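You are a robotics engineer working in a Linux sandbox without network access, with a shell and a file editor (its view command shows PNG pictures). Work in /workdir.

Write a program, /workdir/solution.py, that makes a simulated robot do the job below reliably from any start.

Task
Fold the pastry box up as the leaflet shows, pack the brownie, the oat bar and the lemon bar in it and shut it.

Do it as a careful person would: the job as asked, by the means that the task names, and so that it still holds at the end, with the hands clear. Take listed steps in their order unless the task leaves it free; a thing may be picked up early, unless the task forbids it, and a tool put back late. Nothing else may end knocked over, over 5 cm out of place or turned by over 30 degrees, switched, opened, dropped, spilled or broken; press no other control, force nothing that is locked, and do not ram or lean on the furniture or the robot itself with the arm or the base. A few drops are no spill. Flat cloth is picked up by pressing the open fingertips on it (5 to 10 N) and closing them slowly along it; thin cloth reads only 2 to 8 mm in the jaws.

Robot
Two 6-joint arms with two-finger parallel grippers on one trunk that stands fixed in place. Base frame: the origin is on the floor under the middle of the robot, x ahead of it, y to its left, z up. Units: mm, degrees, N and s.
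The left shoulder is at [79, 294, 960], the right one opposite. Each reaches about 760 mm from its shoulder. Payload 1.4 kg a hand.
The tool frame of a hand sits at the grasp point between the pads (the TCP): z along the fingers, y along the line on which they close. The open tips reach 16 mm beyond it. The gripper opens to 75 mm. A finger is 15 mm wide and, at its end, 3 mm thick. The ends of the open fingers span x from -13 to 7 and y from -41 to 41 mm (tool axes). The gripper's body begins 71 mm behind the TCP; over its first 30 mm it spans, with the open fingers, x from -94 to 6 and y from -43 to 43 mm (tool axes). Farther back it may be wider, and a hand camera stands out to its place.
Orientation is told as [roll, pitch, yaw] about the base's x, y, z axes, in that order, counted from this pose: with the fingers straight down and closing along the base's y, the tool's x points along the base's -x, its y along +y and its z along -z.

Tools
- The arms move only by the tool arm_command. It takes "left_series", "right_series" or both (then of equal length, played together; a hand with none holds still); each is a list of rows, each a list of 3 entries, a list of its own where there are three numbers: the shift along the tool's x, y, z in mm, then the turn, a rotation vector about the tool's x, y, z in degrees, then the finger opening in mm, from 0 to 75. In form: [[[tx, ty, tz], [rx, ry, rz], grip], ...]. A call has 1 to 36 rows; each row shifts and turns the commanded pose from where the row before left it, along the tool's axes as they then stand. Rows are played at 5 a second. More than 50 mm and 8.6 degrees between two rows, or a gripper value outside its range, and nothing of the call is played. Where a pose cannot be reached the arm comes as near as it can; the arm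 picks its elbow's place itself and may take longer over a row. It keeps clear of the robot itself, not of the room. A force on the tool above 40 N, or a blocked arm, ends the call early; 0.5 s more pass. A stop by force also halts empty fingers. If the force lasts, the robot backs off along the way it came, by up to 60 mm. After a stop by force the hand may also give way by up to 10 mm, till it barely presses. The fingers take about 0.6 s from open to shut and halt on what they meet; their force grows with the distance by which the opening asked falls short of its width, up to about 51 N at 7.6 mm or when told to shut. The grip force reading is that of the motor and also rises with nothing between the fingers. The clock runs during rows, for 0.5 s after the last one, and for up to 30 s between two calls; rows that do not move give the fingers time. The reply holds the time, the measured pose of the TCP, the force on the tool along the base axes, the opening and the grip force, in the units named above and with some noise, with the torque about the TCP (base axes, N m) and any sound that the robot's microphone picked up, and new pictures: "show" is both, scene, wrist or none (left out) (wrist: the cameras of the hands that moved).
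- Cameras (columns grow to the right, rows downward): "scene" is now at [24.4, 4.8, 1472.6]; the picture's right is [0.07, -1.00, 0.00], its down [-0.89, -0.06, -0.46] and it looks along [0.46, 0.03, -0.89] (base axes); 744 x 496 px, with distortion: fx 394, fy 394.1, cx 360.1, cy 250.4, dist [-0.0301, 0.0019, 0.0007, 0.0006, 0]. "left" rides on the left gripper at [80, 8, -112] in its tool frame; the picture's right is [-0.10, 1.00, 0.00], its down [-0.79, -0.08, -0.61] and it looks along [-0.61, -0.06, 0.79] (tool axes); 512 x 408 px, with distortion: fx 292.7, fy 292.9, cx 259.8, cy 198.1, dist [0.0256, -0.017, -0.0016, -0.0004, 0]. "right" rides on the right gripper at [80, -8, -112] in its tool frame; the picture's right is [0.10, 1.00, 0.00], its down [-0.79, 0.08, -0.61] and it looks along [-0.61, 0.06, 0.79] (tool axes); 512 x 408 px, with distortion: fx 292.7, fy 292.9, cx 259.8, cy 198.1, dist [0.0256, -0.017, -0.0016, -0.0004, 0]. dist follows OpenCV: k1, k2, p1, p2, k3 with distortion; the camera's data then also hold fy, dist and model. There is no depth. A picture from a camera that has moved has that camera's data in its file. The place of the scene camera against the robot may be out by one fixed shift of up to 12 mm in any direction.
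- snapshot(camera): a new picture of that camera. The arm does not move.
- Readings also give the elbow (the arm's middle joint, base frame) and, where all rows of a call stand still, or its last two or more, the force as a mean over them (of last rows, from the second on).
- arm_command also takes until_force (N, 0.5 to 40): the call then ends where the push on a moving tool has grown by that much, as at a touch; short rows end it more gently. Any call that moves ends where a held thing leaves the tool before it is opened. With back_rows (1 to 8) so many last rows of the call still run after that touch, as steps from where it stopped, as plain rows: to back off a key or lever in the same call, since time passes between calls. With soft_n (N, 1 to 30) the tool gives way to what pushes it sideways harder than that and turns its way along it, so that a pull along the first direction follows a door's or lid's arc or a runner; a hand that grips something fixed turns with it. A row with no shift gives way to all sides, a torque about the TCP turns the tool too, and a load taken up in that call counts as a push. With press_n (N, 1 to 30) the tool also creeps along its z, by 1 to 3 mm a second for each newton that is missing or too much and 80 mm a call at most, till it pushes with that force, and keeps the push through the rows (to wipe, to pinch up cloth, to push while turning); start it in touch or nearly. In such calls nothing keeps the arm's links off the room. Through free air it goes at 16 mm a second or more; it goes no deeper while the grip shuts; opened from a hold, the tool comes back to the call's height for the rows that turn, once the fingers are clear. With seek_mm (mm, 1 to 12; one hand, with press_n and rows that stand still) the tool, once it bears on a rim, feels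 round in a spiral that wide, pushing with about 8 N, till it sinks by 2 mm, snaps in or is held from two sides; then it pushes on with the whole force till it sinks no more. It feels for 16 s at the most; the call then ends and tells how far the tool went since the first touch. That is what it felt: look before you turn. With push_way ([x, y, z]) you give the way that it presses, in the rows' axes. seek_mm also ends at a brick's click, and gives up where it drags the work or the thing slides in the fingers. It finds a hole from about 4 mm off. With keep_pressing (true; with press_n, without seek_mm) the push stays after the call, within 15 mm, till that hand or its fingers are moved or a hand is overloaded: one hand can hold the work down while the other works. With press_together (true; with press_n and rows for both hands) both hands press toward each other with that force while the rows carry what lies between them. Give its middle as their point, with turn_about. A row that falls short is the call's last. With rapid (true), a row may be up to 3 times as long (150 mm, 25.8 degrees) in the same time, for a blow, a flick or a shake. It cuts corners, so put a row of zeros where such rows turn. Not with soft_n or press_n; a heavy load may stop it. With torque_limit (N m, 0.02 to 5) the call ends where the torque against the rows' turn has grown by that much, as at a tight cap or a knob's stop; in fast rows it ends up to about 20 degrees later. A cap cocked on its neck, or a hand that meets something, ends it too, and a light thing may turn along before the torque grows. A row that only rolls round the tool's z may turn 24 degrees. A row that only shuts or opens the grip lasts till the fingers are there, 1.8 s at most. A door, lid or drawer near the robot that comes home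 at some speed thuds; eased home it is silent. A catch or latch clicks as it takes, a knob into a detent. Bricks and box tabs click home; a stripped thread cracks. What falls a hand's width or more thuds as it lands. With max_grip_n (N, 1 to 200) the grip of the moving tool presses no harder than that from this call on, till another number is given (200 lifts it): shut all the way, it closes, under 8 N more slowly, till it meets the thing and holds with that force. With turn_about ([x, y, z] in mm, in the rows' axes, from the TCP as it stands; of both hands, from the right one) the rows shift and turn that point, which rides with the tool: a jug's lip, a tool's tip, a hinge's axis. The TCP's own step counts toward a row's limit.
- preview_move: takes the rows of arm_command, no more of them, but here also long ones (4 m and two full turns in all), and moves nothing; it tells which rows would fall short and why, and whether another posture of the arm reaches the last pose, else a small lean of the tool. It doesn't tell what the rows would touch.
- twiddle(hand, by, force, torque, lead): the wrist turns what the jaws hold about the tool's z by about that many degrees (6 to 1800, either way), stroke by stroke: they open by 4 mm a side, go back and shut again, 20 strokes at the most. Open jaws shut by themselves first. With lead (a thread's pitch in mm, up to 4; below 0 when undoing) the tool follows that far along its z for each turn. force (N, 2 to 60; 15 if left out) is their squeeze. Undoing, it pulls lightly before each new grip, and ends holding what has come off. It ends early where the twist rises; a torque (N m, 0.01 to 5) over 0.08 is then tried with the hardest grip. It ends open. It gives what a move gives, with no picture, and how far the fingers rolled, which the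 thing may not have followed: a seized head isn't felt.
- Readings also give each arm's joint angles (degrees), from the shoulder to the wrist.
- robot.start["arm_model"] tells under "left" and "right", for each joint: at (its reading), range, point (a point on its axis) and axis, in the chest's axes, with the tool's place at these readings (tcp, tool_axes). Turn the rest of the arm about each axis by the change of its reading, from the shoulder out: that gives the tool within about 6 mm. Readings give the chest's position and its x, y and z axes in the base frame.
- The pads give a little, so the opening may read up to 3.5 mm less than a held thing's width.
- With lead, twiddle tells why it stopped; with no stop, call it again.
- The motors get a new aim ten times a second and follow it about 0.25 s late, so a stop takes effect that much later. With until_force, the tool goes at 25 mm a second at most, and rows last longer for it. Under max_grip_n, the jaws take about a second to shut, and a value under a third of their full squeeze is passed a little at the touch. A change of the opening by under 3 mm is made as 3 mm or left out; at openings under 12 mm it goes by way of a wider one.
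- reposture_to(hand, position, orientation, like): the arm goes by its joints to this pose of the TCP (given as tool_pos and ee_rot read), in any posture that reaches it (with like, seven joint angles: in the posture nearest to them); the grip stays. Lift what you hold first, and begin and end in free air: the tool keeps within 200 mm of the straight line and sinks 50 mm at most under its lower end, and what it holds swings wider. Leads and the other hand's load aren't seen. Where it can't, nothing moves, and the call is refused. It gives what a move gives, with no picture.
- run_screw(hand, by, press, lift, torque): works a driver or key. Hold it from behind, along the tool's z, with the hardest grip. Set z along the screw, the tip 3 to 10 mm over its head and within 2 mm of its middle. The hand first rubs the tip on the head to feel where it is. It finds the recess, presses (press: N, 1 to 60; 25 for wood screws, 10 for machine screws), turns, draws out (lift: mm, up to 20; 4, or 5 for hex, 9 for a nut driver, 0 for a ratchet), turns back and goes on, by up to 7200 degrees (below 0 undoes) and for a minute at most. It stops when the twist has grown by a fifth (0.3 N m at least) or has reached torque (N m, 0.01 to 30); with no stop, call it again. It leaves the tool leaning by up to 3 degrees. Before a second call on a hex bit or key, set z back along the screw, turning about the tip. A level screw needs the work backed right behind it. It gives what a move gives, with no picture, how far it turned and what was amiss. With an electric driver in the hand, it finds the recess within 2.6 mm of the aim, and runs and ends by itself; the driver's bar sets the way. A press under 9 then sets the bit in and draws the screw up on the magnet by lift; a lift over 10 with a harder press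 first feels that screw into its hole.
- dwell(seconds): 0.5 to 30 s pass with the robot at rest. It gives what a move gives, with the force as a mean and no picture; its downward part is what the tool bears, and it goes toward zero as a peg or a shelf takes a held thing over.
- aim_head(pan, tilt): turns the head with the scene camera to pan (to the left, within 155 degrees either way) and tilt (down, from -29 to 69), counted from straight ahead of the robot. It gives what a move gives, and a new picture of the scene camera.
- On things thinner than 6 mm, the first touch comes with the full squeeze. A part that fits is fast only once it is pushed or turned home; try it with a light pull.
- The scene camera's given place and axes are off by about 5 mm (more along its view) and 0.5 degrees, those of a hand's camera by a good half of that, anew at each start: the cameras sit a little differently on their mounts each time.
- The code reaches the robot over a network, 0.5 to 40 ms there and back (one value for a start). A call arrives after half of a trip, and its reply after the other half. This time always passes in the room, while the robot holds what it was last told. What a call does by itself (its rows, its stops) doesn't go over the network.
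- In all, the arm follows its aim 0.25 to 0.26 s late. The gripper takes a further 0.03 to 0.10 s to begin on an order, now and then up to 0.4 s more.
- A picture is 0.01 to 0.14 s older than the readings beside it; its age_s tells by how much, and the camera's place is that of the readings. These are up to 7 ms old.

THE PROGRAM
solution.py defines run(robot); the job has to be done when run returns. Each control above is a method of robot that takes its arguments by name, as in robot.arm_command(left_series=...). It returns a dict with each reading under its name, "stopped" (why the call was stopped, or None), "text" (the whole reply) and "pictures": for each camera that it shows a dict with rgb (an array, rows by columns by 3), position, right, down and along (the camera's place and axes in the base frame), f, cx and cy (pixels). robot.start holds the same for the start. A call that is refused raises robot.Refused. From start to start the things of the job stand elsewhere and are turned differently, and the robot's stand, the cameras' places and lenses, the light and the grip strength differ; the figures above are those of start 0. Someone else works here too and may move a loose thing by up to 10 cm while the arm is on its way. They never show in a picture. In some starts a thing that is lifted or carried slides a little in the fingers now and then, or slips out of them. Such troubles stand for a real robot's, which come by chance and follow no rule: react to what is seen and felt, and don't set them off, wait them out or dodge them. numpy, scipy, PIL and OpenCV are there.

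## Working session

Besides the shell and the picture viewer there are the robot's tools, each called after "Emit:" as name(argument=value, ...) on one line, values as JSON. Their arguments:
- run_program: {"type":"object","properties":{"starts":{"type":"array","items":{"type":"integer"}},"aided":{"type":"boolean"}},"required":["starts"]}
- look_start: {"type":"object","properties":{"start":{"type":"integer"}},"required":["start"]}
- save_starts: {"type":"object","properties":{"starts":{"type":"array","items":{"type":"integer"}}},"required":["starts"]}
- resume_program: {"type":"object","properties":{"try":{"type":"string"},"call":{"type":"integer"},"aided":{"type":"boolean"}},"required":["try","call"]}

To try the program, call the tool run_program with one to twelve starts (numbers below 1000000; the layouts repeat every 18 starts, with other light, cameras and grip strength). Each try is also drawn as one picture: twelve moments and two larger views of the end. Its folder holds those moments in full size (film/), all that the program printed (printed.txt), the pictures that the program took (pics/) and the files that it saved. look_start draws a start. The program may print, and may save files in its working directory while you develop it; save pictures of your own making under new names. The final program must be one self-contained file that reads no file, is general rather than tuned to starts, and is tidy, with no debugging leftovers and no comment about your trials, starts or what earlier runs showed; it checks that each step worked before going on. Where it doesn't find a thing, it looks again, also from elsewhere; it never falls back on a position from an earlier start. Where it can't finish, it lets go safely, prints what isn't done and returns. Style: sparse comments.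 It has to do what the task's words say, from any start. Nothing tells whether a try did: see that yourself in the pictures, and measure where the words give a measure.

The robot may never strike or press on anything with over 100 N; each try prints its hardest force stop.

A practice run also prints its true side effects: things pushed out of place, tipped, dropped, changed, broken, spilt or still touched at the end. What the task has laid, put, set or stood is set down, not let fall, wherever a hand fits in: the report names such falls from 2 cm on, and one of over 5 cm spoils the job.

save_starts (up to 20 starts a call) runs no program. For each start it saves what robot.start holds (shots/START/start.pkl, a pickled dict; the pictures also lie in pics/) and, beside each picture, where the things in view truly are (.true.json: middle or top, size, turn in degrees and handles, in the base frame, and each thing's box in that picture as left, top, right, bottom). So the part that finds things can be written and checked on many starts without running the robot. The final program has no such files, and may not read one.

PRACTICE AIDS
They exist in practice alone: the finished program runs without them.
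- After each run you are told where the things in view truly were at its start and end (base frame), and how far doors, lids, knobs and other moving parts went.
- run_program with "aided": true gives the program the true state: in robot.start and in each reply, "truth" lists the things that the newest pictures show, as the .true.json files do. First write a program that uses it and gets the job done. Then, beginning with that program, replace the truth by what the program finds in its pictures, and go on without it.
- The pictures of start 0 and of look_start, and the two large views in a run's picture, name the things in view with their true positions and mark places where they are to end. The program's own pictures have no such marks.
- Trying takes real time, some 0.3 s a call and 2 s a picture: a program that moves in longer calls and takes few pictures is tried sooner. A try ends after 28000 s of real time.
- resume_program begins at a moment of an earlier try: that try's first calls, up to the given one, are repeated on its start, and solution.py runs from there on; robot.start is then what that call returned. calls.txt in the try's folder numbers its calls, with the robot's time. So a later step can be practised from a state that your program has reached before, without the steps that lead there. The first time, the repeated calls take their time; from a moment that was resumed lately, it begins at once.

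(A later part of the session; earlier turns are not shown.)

View /workdir/v/a.png

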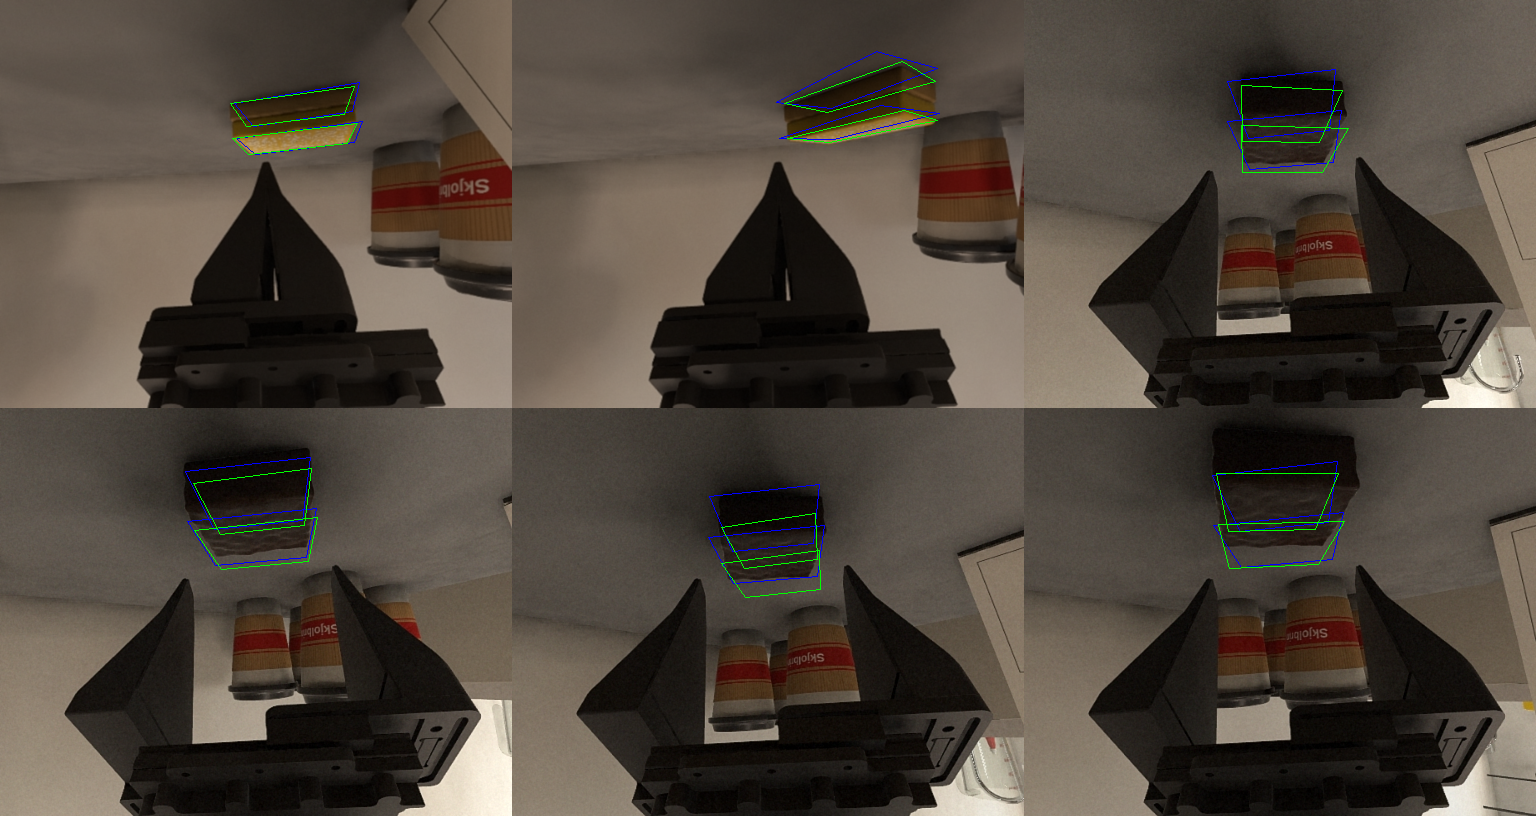

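```bash
cd /workdir && ls && wc -l src/* && cat ed.py && cat dev.py && cat solution.py | head -50
```

```text
__pycache__
bak
build.py
ck
core.py
cs.py
cv.py
dev.py
dry
dry.sh
e1.py
e2.py
ed.py
fake.py
layouts.pkl
lg.py
log.pkl
mklay.py
mont.py
off.py
old
ov.py
pic.py
pics
pq.sh
pr.sh
runs
shots
sl.py
solution.py
src
start0
t1.py
t2.py
t3.py
t4.py
t5.py
t6.py
t7.py
t8.py
v
why.py
   179 src/a_math.py
   116 src/b_arm.py
   204 src/c_box.py
    83 src/d_view.py
   273 src/e_find.py
   375 src/f_rig.py
   308 src/g_survey.py
   206 src/h_cakes.py
   325 src/i_plan.py
   291 src/j_tray.py
   255 src/k_lid.py
    91 src/l_run.py
  2706 total
import glob
def path(f): return glob.glob('/workdir/src/'+f+'_*.py')[0]
def sub(f,a,b,n=1):
    f=path(f); s=open(f).read(); assert a in s,(f,a[:70]); open(f,'w').write(s.replace(a,b,n))
def between(f,a,b,new):
    f=path(f); s=open(f).read(); i=s.index(a); j=s.index(b,i) if b else len(s); open(f,'w').write(s[:i]+new+s[j:])
# development wrapper: call counter, truth, checkpoints
import sys,pickle,os,time
sys.path.insert(0,'/workdir')
import core
from core import *
np.set_printoptions(precision=1,suppress=True,linewidth=200)
class Counted:
    def __init__(s,robot,n=0): s.r=robot; s.n=n; s.start=robot.start; s.Refused=robot.Refused; s.truth={}; s.fresh=[]; s.job=None; s.log=open('log.pkl','wb'); s.take(robot.start)
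    def take(s,r):
        for t in r.get('truth') or []: s.truth[t['name'].replace('pastry box ','')]=t
        if r.get('truth'): s.fresh=[t['name'].replace('pastry box ','') for t in r['truth']]
    def __getattr__(s,k):
        f=getattr(s.r,k)
        def g(**a):
            s.n+=1
            try: r=f(**a)
            except s.Refused as e: print('  [%d] REFUSED'%s.n,k,e); s.n-=1; raise
            s.take(r)
            J=s.job; pickle.dump((s.n,k,a,{x:v for x,v in r.items() if x not in ('pictures','text','truth')},J and {x:h.command for x,h in J.hands.items()}),s.log); s.log.flush()
            for k2 in r:
                if not k2.startswith(('left','right','chest','head pan','time','text','pictures','truth','stop','taken')) or (k2=='stopped' and r[k2]): print('  [%d]'%s.n,k2,str(r[k2]).replace('the commanded pose is now the measured one','').replace('stopped in ','')[:110])
            for l in r['text'].split('\n'):
                if l.split(':')[0] not in r and 'joints allow' not in l and l.strip(): print('  [%d] TEXT'%s.n,l[:200])
            return r
        return g
def fmt(w):
    if isinstance(w,np.ndarray) and w.shape==(4,4): return '(%.1f %.1f %.0f y%.1f)'%(*origin(w)-(0,0,740),yaw_of(w))
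    if isinstance(w,dict): return '{'+' '.join(f'{k}={fmt(v)}' for k,v in w.items())+'}'
    return '%.1f'%w if isinstance(w,(float,np.floating)) else str(w)
SHORT={'front':'front wall','top':'wall top','inner':'inner wall','back':'back wall','lid':'lid','flap':'lid flap'}
for a,b in (('near','left'),('far','right')): SHORT.update({a+' side':b+' side',a+' front ear':b+' front ear',a+' back ear':b+' back ear',a+' wing':b+' lid wing'})
def tangles(r,fresh=False): return {k:r.truth[v]['now'] for k,v in SHORT.items() if v in r.truth and 'now' in r.truth[v] and (not fresh or v in r.fresh)}
def tbox(r):
    t=r.truth.get('pastry box'); return None if t is None else on_table(*t['centre'][:2],t['yaw'])
def pack_view(v):
    d={k:x for k,x in v.__dict__.items() if k not in ('rgb','colour','red','warm','tint')}; d['png']=cv2.imencode('.png',v.rgb)[1]; return d
def unpack_view(d):
    v=View(dict(rgb=cv2.imdecode(d['png'],1),right=X,down=Y,along=Z,position=(0,0,0),f=1,cx=0,cy=0)); v.__dict__.update(d); return v
def note(s,*w):
    r=s.robot
    if w[0]=='observe':
        _,box,ang,agree,expected,views=w; tb=tbox(r); ta=tangles(r)
        pickle.dump(dict(views=[pack_view(v) for v in views],before=s.box,angles=dict(s.angles),box=box,found=ang,tbox=tb,tangles=ta,fresh=tangles(r,True)),open('obs_%04d.pkl'%r.n,'wb'))
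        w=('observe',box,'%d/%d'%(agree,expected),*['%s %.0f>%.0f (%.0f)'%(k,s.angles.get(k,0),v,ta.get(k,np.nan)) for k,v in ang.items()])
        if tb is not None: w+=('err',np.r_[origin(box)[:2]-origin(tb)[:2],wrap(yaw_of(box)-yaw_of(tb))])
    if w[0]=='close':
        pickle.dump(dict(view=pack_view(w[-1]),name=w[1],near=s.cakes[w[1]],found=w[2],truth=r.truth.get(w[1])),open('close_%04d.pkl'%r.n,'wb')); w=w[:-1]
    if w[0]=='still': pickle.dump(dict(view=pack_view(w[-1]),name=w[1],near=s.cakes[w[1]]),open('still_%04d.pkl'%r.n,'wb')); w=w[:-1]
    if w[0] in ('close','cake') and w[1] in r.truth: t=r.truth[w[1]]; w+=('true',np.array(t['centre'][:2]),t['yaw'])
    if w[0]=='sure' and w[1]<1.5 and w[3]>0.8*w[4]: return
    if w[0]=='calibrated': w=w[:-1]
    print('[%d]'%r.n,*map(fmt,w),flush=True)
core.Surveyor.note=note
def save(name,J):
    r,rd=J.robot,J.reading; J.robot=None; J.reading={k:v for k,v in rd.items() if k!='pictures'}
    pickle.dump((r.n,J.__dict__,r.truth),open(name+'.pkl','wb')); J.robot,J.reading=r,rd; print('CHECKPOINT',name,'call',r.n)
def load(path,robot,cls=None):
    n,d,truth=pickle.load(open(f'/workdir/runs/{path}.pkl','rb')); cls=cls or getattr(core,'Job',Surveyor); J=cls.__new__(cls); J.__dict__.update(d); J.robot=Counted(robot,n); J.robot.truth={**truth,**J.robot.truth}; J.robot.job=J; return J
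def quiet(J): J.robot.aim_head(pan=150,tilt=-25)
def begin(robot,cls=None):
    J=(cls or getattr(core,'Job',Planner))(Counted(robot)); J.robot.job=J; return J
def calls(path):
    f=open('/workdir/runs/'+path+'/log.pkl','rb'); out=[]
    while True:
        try: out.append(pickle.load(f))
        except EOFError: return out
_settle=Rig.settle
def settle(s,side):
    c=s.hands[side].command; d,a=apart(c,read_pose(s.reading,side))
    if d>6 or a>2:
        q=joints_for(side,c); S=arm_spheres(side,q,s.opening(side)); g=CHEST.distance(S[:-3])-RADII[:-3]
        print('  [%d] HELD'%s.robot.n,side,'%.1f %.1f'%(d,a),'q',q,'dq',np.delete(s.reading[side+'_joint angles'],2)-q,'tip',apply(c,TIP),'chest',g.argmin(),g.min().round(),'F',s.reading[side+'_ft_force'])
    _settle(s,side)
Rig.settle=settle
_adv=core.Job.advance
def advance(s):
    if hasattr(s.robot,'truth'):
        r,rd=s.robot,s.reading; s.robot=None; s.reading={k:v for k,v in rd.items() if k!='pictures'}; d=dict(s.__dict__); d['last_view']=pack_view(s.last_view)
        d['hands']={k:copy.copy(h) for k,h in s.hands.items()}
        for h in d['hands'].values(): h.tips=[]
        pickle.dump((r.n,d,r.truth),open('ck%04d.pkl'%r.n,'wb')); s.robot,s.reading=r,rd
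        ta=tangles(r); bad={k:'%.0f/%.0f'%(s.angles.get(k,0),v) for k,v in ta.items() if abs(s.angles.get(k,0)-v)>9}
        if bad: print('  off:',bad)
    return _adv(s)
core.Job.advance=advance
def resume(path,robot):
    J=load(path,robot)
    if isinstance(J.last_view,dict): J.last_view=unpack_view(J.last_view)
    return J
def go(robot,path=None,stop=4):
    J=resume(path,robot) if path else begin(robot)
    if path: J.survey=lambda:None
    count=[0]
    def note2(*w):
        note(J,*w)
        if w[0]=='TROUBLE':
            count[0]+=1
            if count[0]>=stop: raise SystemError('enough')
    core.Surveyor.note=lambda s,*w:note2(*w)
    if path:
        del J.survey; core.Surveyor.survey=lambda s:None
    try: J.work(); print('ALL DONE')
    except (Failed,SystemError) as e: print('GAVE UP',e)
    except Exception:
        import traceback; print('CRASH',traceback.format_exc()[-900:])
    print('final',{k:round(v) for k,v in tangles(J.robot).items()}); quiet(J)

def spy(J,*names):
    J.robot.snapshot(camera='scene'); t=tangles(J.robot); return ' '.join('%s=%.0f'%(k,t.get(k,np.nan)) for k in names)
def trace(J,side,*names):
    """prints the truth after every move"""
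    play=Rig.play
    def p(s,*a,**k):
        try: play(s,*a,**k)
        finally:
            T=inv(s.box)@s.pose(side); print('   [%d]'%s.robot.n,spy(s,*names),'tip',apply(T,TIP),'o %.1f g %.1f'%(s.opening(side),s.squeeze(side)),np.round(s.reading[side+'_ft_force']))
    Rig.play=p
def one(robot,path):
    J=resume(path,robot); return J
def to_file(): sys.stdout=open('full.txt','w',buffering=1)
_go=go
def go(*a): to_file(); _go(*a)
import sys; sys.path.insert(0,'/workdir')
from dev import *
def run(robot):
    J=resume('090_start27/ck0630',robot); name='lemon bar'; side='left'
    def truth():
        J.robot.snapshot(camera='scene'); t=J.robot.truth[name]; return np.array(t['centre']),t['yaw']
    print(truth())
    for N,dist in ((2,30),(3.5,30),(5,30)):
        c,yaw=truth(); c=vec(c[0]+5,c[1]-2,TABLE+21); way=unit((shoulder_of(side)-c)*(1,1,0)); P=c+8*way
        path=tip_at(P+np.linspace(0,dist,11)[:,None]*way,heading(side,P),55,point=TOE)
        J.fly(side,up(30)@path[0],0)
        J.go(side,up(vec(20,12,6,2,0))@path[0])
        J.go(side,path[0],force=ramp(-N*Z,5,2),point=TOE)
        print(N,'toe',apply(J.pose(side),TOE)-apply(path[0],TOE),'aim',apply(J.hands[side].aim,TOE)-apply(path[0],TOE),J.reading[side+'_ft_force'])
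        J.go(side,join(path,path[-1],path[-1]),force=-N*Z+0.6*N*way,point=TOE)
        print('   toe',apply(J.pose(side),TOE)-apply(path[-1],TOE),J.reading[side+'_ft_force'])
        J.go(side,up(vec(0,3,10,20,30))@path[-1])
        print('   ',truth())
    quiet(J)
```

```bash
cd /workdir && cat src/a_math.py src/b_arm.py src/c_box.py
```

```text
"""Folds the pastry box as its leaflet shows, packs the three cakes and shuts the lid."""
import contextlib
import copy
import functools
import itertools
import math
import re

import cv2
import numpy as np
from scipy.optimize import least_squares
from scipy.spatial.transform import Rotation

X, Y, Z = np.eye(3)
TABLE = 740.0
CARD = 3.0
SIDE = {'left': 1, 'right': -1}
OTHER = {'left': 'right', 'right': 'left'}


class Failed(Exception):
    pass


# ---------------------------------------------------------------- poses
# Poses are 4 x 4 matrices. Most functions also take arrays of arguments and give arrays of poses.

def vec(*v):
    return np.stack(np.broadcast_arrays(*v), -1).astype(float)


def norm(v):
    return np.linalg.norm(v, axis=-1)


def unit(v):
    return v / norm(v)[..., None]


def sind(a):
    return np.sin(np.radians(a))


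def cosd(a):
    return np.cos(np.radians(a))


def atand(y, x):
    return np.degrees(np.arctan2(y, x))


def wrap(a, period=360):
    return (a + period / 2) % period - period / 2


def frame(p=(0, 0, 0), R=np.eye(3)):
    T = np.zeros(np.broadcast_shapes(np.shape(p)[:-1], R.shape[:-2]) + (4, 4))
    T[..., :3, :3], T[..., :3, 3], T[..., 3, 3] = R, p, 1
    return T


def move(x, y, z):
    return frame(vec(x, y, z))


def turn(axis, deg):
    k = np.cross(np.eye(3), axis)
    deg = np.asarray(deg, float)[..., None, None]
    return frame(R=np.eye(3) + sind(deg) * k + (1 - cosd(deg)) * (k @ k))


def up(height):
    return move(0, 0, height)


def on_table(x, y, yaw, height=0):
    return move(x, y, TABLE + height) @ turn(Z, yaw)


def origin(T):
    return T[..., :3, 3]


def yaw_of(T):
    return atand(T[..., 1, 0], T[..., 0, 0])


def inv(T):
    R = np.swapaxes(T[..., :3, :3], -1, -2)
    return frame(-(R @ T[..., :3, 3:])[..., 0], R)


def apply(T, P):
    P = np.asarray(P, float)
    shift = origin(T)[..., None, :] if P.ndim > 1 and T.ndim > 2 else origin(T)
    return P @ np.swapaxes(T[..., :3, :3], -1, -2) + shift


def rotvec(T):
    return Rotation.from_matrix(T[..., :3, :3]).as_rotvec(degrees=True)


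def nudge(x):
    return frame(x[..., :3], Rotation.from_rotvec(x[..., 3:6], degrees=True).as_matrix())


def twist(T):
    return np.concatenate([origin(T), rotvec(T)], -1)


def blend(A, B, t):
    return A @ nudge(np.asarray(t, float)[..., None] * twist(inv(A) @ B))


def apart(A, B):
    """Distance and angle between two poses."""
    d = twist(inv(A) @ B)
    return norm(d[..., :3]), norm(d[..., 3:])


def steps_between(A, B, step, angle):
    distance, turned = apart(A, B)
    return max(1, math.ceil(max(distance / step, turned / angle) - 1e-9))


def line(A, B, step=20, angle=6):
    n = steps_between(A, B, step, angle)
    return blend(A, B, np.arange(1, n + 1) / n)


def join(*parts):
    """Strings poses and paths together; a path runs along the last axis before the matrices."""
    parts = [T[None] if T.ndim == 2 else T for T in parts]
    batch = np.broadcast_shapes(*(T.shape[:-3] for T in parts))
    return np.concatenate([np.broadcast_to(T, batch + T.shape[-3:]) for T in parts], -3)


def through(keys, rows):
    """Goes from each key (a row of numbers) to the next in so many rows; gives one array a column."""
    keys = np.array(keys, float)
    legs = zip(keys, keys[1:], np.broadcast_to(rows, len(keys) - 1))
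    return np.vstack([keys[:1]] + [np.linspace(a, b, n + 1)[1:] for a, b, n in legs]).T


def combinations(*choices):
    return np.array(list(itertools.product(*choices)), float)


def lattice(x, y, z=0):
    return combinations(x, y, [z])


def search(score, centre, spread, count=200, rounds=8, enough=np.inf):
    """Cross-entropy search for the numbers with the highest score; score takes many rows of them at once."""
    rng = np.random.default_rng(0)
    pool = centre + np.asarray(spread) * rng.normal(size=(2 * count, len(spread)))
    pool[0] = centre
    scores = score(pool)
    for _ in range(rounds):
        best = np.argsort(-scores)[:count // 8]
        pool, scores = pool[best], scores[best]
        if scores[0] >= enough:
            break
        a, b, c = (pool[rng.integers(len(pool), size=count)] for _ in range(3))
        new = a + 0.55 * (b - c) + 0.25 * pool.std(0) * rng.normal(size=a.shape)
        pool, scores = np.vstack([pool, new]), np.r_[scores, score(new)]
    return pool[scores.argmax()], scores.max()


def solve(errors, spread, soft, start=None, rounds=4):
    """Robust Gauss-Newton fit; spread is how far each unknown is expected to lie from zero."""
    spread = np.asarray(spread, float)
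    x = np.zeros(len(spread)) if start is None else np.array(start, float)
    for _ in range(rounds):
        e = errors(x)
        J = np.array([(errors(x + d) - e) / 1e-3 for d in np.eye(len(x)) * 1e-3]).T
        w = 1 / (1 + (e / soft) ** 2) ** 2 / (4 * soft) ** 2
        x = x - np.linalg.solve(J.T @ (J * w[:, None]) + np.diag(spread ** -2), J.T @ (w * e) + x / spread ** 2)
    return x
# ---------------------------------------------------------------- the arms

DOWN = np.diag([-1.0, 1, -1, 1])
JOINT_LO = vec(-148, -88, 30, -88, 2, -118)
JOINT_HI = vec(173, 118, 175, 88, 178, 118)
JOINT_GIVE = vec(0.3, 0.19, 0.24, 3.0, 3.3, 4.0)  # degrees for each N m
UPPER, FORE, FORE_BEND = 264.0, math.hypot(245, 60), atand(60, 245)
TIP = vec(1.5, 0, 16)
TOE = vec(7, 0, 16)


def attitude(yaw, pitch=0, roll=0):
    """Fingers down and the camera behind, heading yaw; pitch swings the tips ahead, roll to the left."""
    return turn(Z, yaw) @ turn(Y, -pitch) @ turn(X, roll) @ DOWN


def tip_at(p, yaw, pitch=0, roll=0, point=TIP):
    return frame(p) @ attitude(yaw, pitch, roll) @ frame(-point)


def back_off(T, distance):
    return T @ move(0, 0, -np.asarray(distance, float))


def shoulder_of(side):
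    return vec(60, 300 * SIDE[side], 960)


def heading(side, p):
    d = p - shoulder_of(side)
    return atand(d[..., 1], d[..., 0])


def skeleton(side, q):
    """The tool's pose and the places of shoulder, elbow and both wrist joints."""
    s = SIDE[side]
    q0, q1, q2, q3, q4, q5 = np.moveaxis(q, -1, 0)[..., None]
    out = X * cosd(q0) - Y * s * sind(q0)
    across = Y * cosd(q0) + X * s * sind(q0)
    shoulder = shoulder_of(side) + 20 * out
    elbow = shoulder + UPPER * (out * sind(q1) + Z * cosd(q1))
    a = q1 + q2 - FORE_BEND
    wrist = elbow + FORE * (out * sind(a) + Z * cosd(a))
    a = q1 + q2 + q3
    link, x0 = out * sind(a) + Z * cosd(a), out * cosd(a) - Z * sind(a)
    z = link * sind(q4) - s * across * cosd(q4)
    y0 = link * s * cosd(q4) + across * sind(q4)
    x, y = x0 * cosd(q5) - s * y0 * sind(q5), s * x0 * sind(q5) + y0 * cosd(q5)
    knuckle = wrist + 74 * link
    return frame(knuckle + 44 * x + 166.3 * z, np.stack([x, y, z], -1)), (shoulder, elbow, wrist, knuckle, x0, across)


def joints_for(side, T):
    """Joint angles for a tool pose; out of reach, the elbow's angle lies below its range."""
    s = SIDE[side]
    x, z = T[..., :3, 0], T[..., :3, 2]
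    w = origin(T) - 44 * x - 166.3 * z - shoulder_of(side)
    az = atand(w[..., 1], w[..., 0])
    c, n = cosd(az), sind(az)
    x_out, x_across = x[..., 0] * c + x[..., 1] * n, x[..., 1] * c - x[..., 0] * n
    z_out, z_across = z[..., 0] * c + z[..., 1] * n, z[..., 1] * c - z[..., 0] * n
    pitch = wrap(atand(-z[..., 2], z_out) - 90) + 90
    swing = np.degrees(np.arcsin(np.clip(z_across, -1, 1)))
    r, h = np.hypot(w[..., 0], w[..., 1]) - 20 - 74 * cosd(pitch), w[..., 2] + 74 * sind(pitch)
    stretch = (r * r + h * h - UPPER ** 2 - FORE ** 2) / (2 * UPPER * FORE)
    bend = np.degrees(np.arccos(np.clip(stretch, -1, 1)))
    q1 = atand(r, h) - atand(FORE * sind(bend), UPPER + FORE * cosd(bend))
    q2 = bend + FORE_BEND
    roll = atand(x_across * cosd(swing) - (x_out * cosd(pitch) - x[..., 2] * sind(pitch)) * sind(swing),
                 -x_out * sind(pitch) - x[..., 2] * cosd(pitch))
    return vec(-s * az, q1, q2 - 80 * np.maximum(stretch - 1, 0), pitch + 90 - q1 - q2, 90 + s * swing, -s * roll)


def slack(q):
    """Degrees that the tightest joint has left."""
    return np.minimum(q - JOINT_LO, JOINT_HI - q).min(-1)


def gravity_levers(side, q):
    """The weight's torque on each joint, in N m."""
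    T, (shoulder, elbow, wrist, knuckle, x0, across) = skeleton(side, q)
    masses = [(12, (shoulder + elbow) / 2), (10, (elbow + wrist) / 2), (5, knuckle), (9, apply(T, (-40, 0, -105)))]
    pivots = [(shoulder, across), (elbow, across), (wrist, across), (knuckle, -SIDE[side] * x0)]
    torque = np.zeros(q.shape)
    for i, (p, axis) in enumerate(pivots):
        moment = sum(m * (c - p) for m, c in masses[i:])
        torque[..., i + 1] = (moment[..., 0] * axis[..., 1] - moment[..., 1] * axis[..., 0]) / 1000
    return torque


# Spheres (x, y, z, radius) that cover the hand, in the tool frame; a finger's y counts from its pad.
FINGER = np.array([(1.5, 1, 12, 4), (-4, 2, 2, 7), (-1, 3, -12, 8), (-20, 3, -10, 8), (-3, 7, -30, 10), (-22, 7, -27, 10),
                   (-42, 7, -24, 10), (-7, 11, -54, 14), (-40, 11, -52, 14), (-62, 10, -42, 12), (-80, 11, -60, 14)], float)
PALM = np.array([(x, y, -86, 22) for x in (-13, -43, -73) for y in (-23, 23)]
                + [(-43, 0, z, 31) for z in (-110, -140, -170)] + [(-80, 0, -108, 18)]
                + [(10, 0, -125, 9), (35, 0, -125, 9), (60, 0, -125, 9), (87, 8, -121, 15), (87, -8, -121, 15)], float)
HAND = np.vstack([np.repeat(FINGER, 2, 0) * np.tile([(1, 1, 1, 1), (1, -1, 1, 1)], (len(FINGER), 1)), PALM])
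JAW = np.r_[np.tile([0.5, -0.5], len(FINGER)), np.zeros(len(PALM))]
TIPS, FINGERS = 4, 2 * len(FINGER)
RADII = np.r_[HAND[:, 3], 50, 36, 44, 38, 38, 40, 52, 56, 56, 42, 42]


def arm_spheres(side, q, opening):
    """Centres of the spheres that cover a hand and its arm, fingertips first."""
    T, (shoulder, elbow, wrist, knuckle, x0, across) = skeleton(side, q)
    bulge = elbow + 60 * (sind(FORE_BEND) * (wrist - elbow) + cosd(FORE_BEND) * np.cross(wrist - elbow, across)) / FORE
    links = [knuckle - 72 * x0, knuckle] + [wrist + t * (bulge - wrist) for t in (0, 0.18, 0.36, 0.54, 0.74, 0.95)]
    links += [shoulder + t * (elbow - shoulder) for t in (1, 0.72, 0.48)]
    hand = apply(T, HAND[:, :3] + (np.asarray(opening, float)[..., None] * JAW)[..., None] * Y)
    return np.concatenate([hand, np.stack(links, -2)], -2)


def arm_gap(a, b):
    """How far two arms keep from each other."""
    squares = (a * a).sum(-1)[..., None] + (b * b).sum(-1)[..., None, :] - 2 * a @ np.swapaxes(b, -1, -2)
    return (np.sqrt(np.maximum(squares, 0)) - RADII[:, None] - RADII).min((-1, -2))
# ---------------------------------------------------------------- the box
# The box frame stands on the table under the base's middle, with y toward the lid.

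def mirrored(half):
    return half + [(-x, y) for x, y in half[::-1]]


class Panel:
    """A panel in its own frame: x along its crease, y out over it, z = 0 in the middle of the card."""

    def __init__(self, parent, at, facing, outline):
        self.parent = parent
        self.seat = move(*at, 0 if parent else CARD / 2) @ turn(Z, facing)
        outline = np.array(outline, np.float32)
        if cv2.contourArea(outline, oriented=True) < 0:
            outline = outline[::-1].copy()
        self.outline = np.c_[outline, np.zeros(len(outline))]
        self.low, self.high = self.outline.min(0) - Z * CARD / 2, self.outline.max(0) + Z * CARD / 2
        self.reach = self.high[1]
        hull = cv2.convexHull(outline)[:, 0].astype(float)
        self.normals = unit(np.roll(hull, -1, 0) - hull)[:, ::-1] * (1, -1)
        self.limits = (hull * self.normals).sum(1)

    def holds(self, P):
        return (P[..., :2] @ self.normals.T <= self.limits).all(-1)


def all_panels():
    panels = {
        'base': Panel(None, (0, 0), 0, mirrored([(91.3, -96.7), (91.3, 96.7)])),
        'front': Panel('base', (0, -96.7), 180, mirrored([(92.8, 0), (92.8, 55.3)])),
        'top': Panel('front', (0, 55.3), 0, mirrored([(88.5, 0), (88.5, 6.5)])),
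        'inner': Panel('top', (0, 6.5), 0, mirrored([(88.5, 0), (85.7, 53.5), (70, 53.5), (68, 56.5), (36, 56.5), (34, 53.5)])),
        'back': Panel('base', (0, 96.7), 0, mirrored([(91.5, 0), (91.5, 55.2)])),
        'lid': Panel('back', (0, 55.2), 0, mirrored([(86.8, 0), (86.8, 182.1)])),
        'flap': Panel('lid', (0, 182.1), 0, mirrored([(82.8, 0), (71.2, 47.6)]))}
    for name, s in (('near', -1), ('far', 1)):
        panels[name + ' side'] = Panel('base', (s * 91.3, 0), -90 * s, mirrored([(93.5, 0), (93.5, 55.3)]))
        for ear, t, end in (('front', s, 59.9), ('back', -s, 58.2)):
            corners = [(3.2, 0), (53.3, 0), (53.3, 38.5), (44, end), (3.2, end)]
            panels[f'{name} {ear} ear'] = Panel(name + ' side', (t * 93.5, 0), -90 * t, [(-t * x, y) for x, y in corners])
        corners = [(3.1, 0), (8.4, 11.8), (18.3, 24), (35.5, 36.2), (57.6, 47.4), (158.1, 47.4), (176.5, 0)]
        panels[name + ' wing'] = Panel('lid', (s * 86.8, 0), -90 * s, [(-s * x, y) for x, y in corners])
    return panels


PANELS = all_panels()
NAMES = list(PANELS)


def tipped(tilt):
    """The tray tipped over its front edge."""
    return move(0, -98.2, 0) @ turn(X, tilt) @ move(0, 98.2, 0)


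def unfold(angles):
    """Each panel's pose in the box frame."""
    poses = {None: tipped(angles.get('tilt', 0))}
    for name, panel in PANELS.items():
        poses[name] = poses[panel.parent] @ panel.seat @ turn(X, angles.get(name, 0))
    del poses[None]
    return poses


SIDES = ('far side', 'near side')
EARS = ('far front ear', 'near front ear', 'far back ear', 'near back ear')
FRONT_PANELS = ('front', 'top', 'inner', *EARS[:2])
WALLS = FRONT_PANELS + SIDES + EARS[2:]
WINGS = ('near wing', 'far wing')
LID_PANELS = ('back', 'lid', 'flap', *WINGS)


def locked(angles):
    return angles.get('top', 0) == 90


def shut(angles):
    return angles.get('back', 0) > 80 and angles.get('lid', 0) > 84


def hinge(angles, name):
    return unfold({**angles, name: 0})[name]


def with_children(names):
    family = set(names)
    for name, panel in PANELS.items():
        if panel.parent in family:
            family.add(name)
    return family


class Marks:
    """Points on panels, each with the direction across the edge or line that it lies on."""

    def __init__(self, segments, spacing=4):
        rows = []
        for name, a, b in segments:
            way = unit(np.subtract(b, a, dtype=float))
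            for t in np.arange(2.5, math.dist(a, b) - 2.4, spacing):
                rows.append((NAMES.index(name), *(a + t * way), 0, 1, way[1], -way[0], 0, 0, 0, 0, 1, 0))
        rows = np.array(rows)
        self.panel, self.local = rows[:, 0].astype(int), rows[:, 1:].reshape(-1, 3, 4)

    def placed(self, angles, pick=slice(None)):
        """The points, their directions and their panels' normals, in the box frame."""
        poses = np.array(list(unfold(angles).values()))
        return np.einsum('nij,nkj->kni', poses[self.panel[pick], :3], self.local[pick])


EDGES = Marks([(name, a[:2], b[:2]) for name, p in PANELS.items() for a, b in zip(p.outline, np.roll(p.outline, -1, 0))])


def blank_lines():
    """Slots, slits and creases, each in the frame of the panel that has to lie flat for it to show as a dark line."""
    flat = unfold({})
    for end, s in (('near', -1), ('far', 1)):
        for name, x0, y0, x1, y1 in (
                ('base', 36, -90, 70, -90), ('front', 0, -96.8, 88, -96.8), ('back', 0, 96.7, 88, 96.7), ('lid', 0, 151.9, 84, 151.9),
                ('flap', 0, 334, 80, 334), (end + ' side', 91.3, -85, 91.3, 85), (end + ' wing', 86.8, 165, 86.8, 325),
                (end + ' front ear', 93.6, -97, 93.6, -149), (end + ' front ear', 98, -93.5, 143, -93.5),
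                (end + ' back ear', 93.2, 97, 93.2, 147), (end + ' back ear', 98, 93.4, 143, 93.4)):
            yield name, *apply(inv(flat[name]), [(s * x0, y0, 0), (s * x1, y1, 0)])[:, :2]


LINES = Marks(blank_lines())


def lying(angles):
    return set(NAMES) - with_children(name for name, angle in angles.items() if abs(angle) > 3)


def surface(angles, spacing=25):
    """Points all over the card, in the box frame."""
    points = [EDGES.placed(angles, slice(None, None, spacing // 4))[0]]
    for name, T in unfold(angles).items():
        panel = PANELS[name]
        grid = lattice(*(np.arange(a + 2, b, 1.6 * spacing) for a, b in zip(panel.low[:2], panel.high)))
        points.append(apply(T, np.vstack([panel.outline, grid[panel.holds(grid)]])))
    return np.vstack(points)


def card_distance(eye, rays, angles):
    """How far along each ray from eye (box frame) it first meets the card."""
    first = np.full(len(rays), np.inf)
    for name, T in unfold(angles).items():
        start, way = apply(inv(T), eye), rays @ T[:3, :3]
        for face in (CARD / 2, -CARD / 2):
            t = (face - start[2]) / np.where(abs(way[:, 2]) < 1e-9, 1e-9, way[:, 2])
            hit = (t > 0) & PANELS[name].holds(start + t[:, None] * way)
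            first = np.where(hit, np.minimum(first, t), first)
    return first


def bare(angles, spots):
    """Those of the spots that lie on flat card with nothing over them."""
    eye, raised = vec(0, 50, 1e5), {name: angle for name, angle in angles.items() if abs(angle) > 3}
    return spots[abs(card_distance(eye, unit(spots - eye), raised) - norm(spots - eye)) < 0.5]


CAKES = {'brownie': vec(55, 55, 24), 'oat bar': vec(85, 45, 22), 'lemon bar': vec(70, 45, 21)}


# ---------------------------------------------------------------- the room

class Block:
    def __init__(self, T, low, high):
        self.T, self.into, self.low, self.high = T, inv(T), np.array(low, float), np.array(high, float)

    def distance(self, P):
        """Signed distance of points from the block."""
        beyond = abs(apply(self.into, P) - (self.high + self.low) / 2) - (self.high - self.low) / 2
        x, y, z = np.moveaxis(beyond, -1, 0)
        deepest = np.maximum(np.maximum(x, y), z)
        return np.where(deepest < 0, deepest, np.sqrt(np.maximum(x, 0) ** 2 + np.maximum(y, 0) ** 2 + np.maximum(z, 0) ** 2))

    def hides(self, eye, P, rim=0):
        start = apply(self.into, eye)
        way = apply(self.into, P) - start + 1e-9
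        a, b = (self.low - rim - start) / way, (self.high + rim - start) / way
        return np.minimum(a, b).max(-1).clip(0) < np.maximum(a, b).min(-1).clip(None, 1)


CHEST = Block(np.eye(4), (-100, -382, 797), (169, 382, 862))
NECK = Block(np.eye(4), (-70, -60, 860), (65, 60, 1600))
SHOULDERS = {side: Block(frame(shoulder_of(side)), (-48, -48, -100), (48, 48, 90)) for side in SIDE}
TABLE_SIZE = vec(1100, 700)
LEAFLET_SIZE, LEAFLET_LEAN = vec(420, 316), 33


def furniture(table):
    """What stands round the table, whose frame has x along its near edge to the right and y away from that edge."""
    half = TABLE_SIZE[0] / 2
    return [Block(table, (half, -2000, -700), (half + 500, 2000, 1500)),
            Block(table, (-half - 900, -2000, -700), (-half - 20, 2000, 330)),
            Block(table, (-half, 470, -100), (half, 1000, 150))]


def leaflet_block(foot):
    return Block(foot @ turn(X, 90 - LEAFLET_LEAN), (-LEAFLET_SIZE[0] / 2, 0, -150), (LEAFLET_SIZE[0] / 2, LEAFLET_SIZE[1], 0))


def cake_block(name, T):
    return Block(T, CAKES[name] * (-0.5, -0.5, 0), CAKES[name] * (0.5, 0.5, 1))
```

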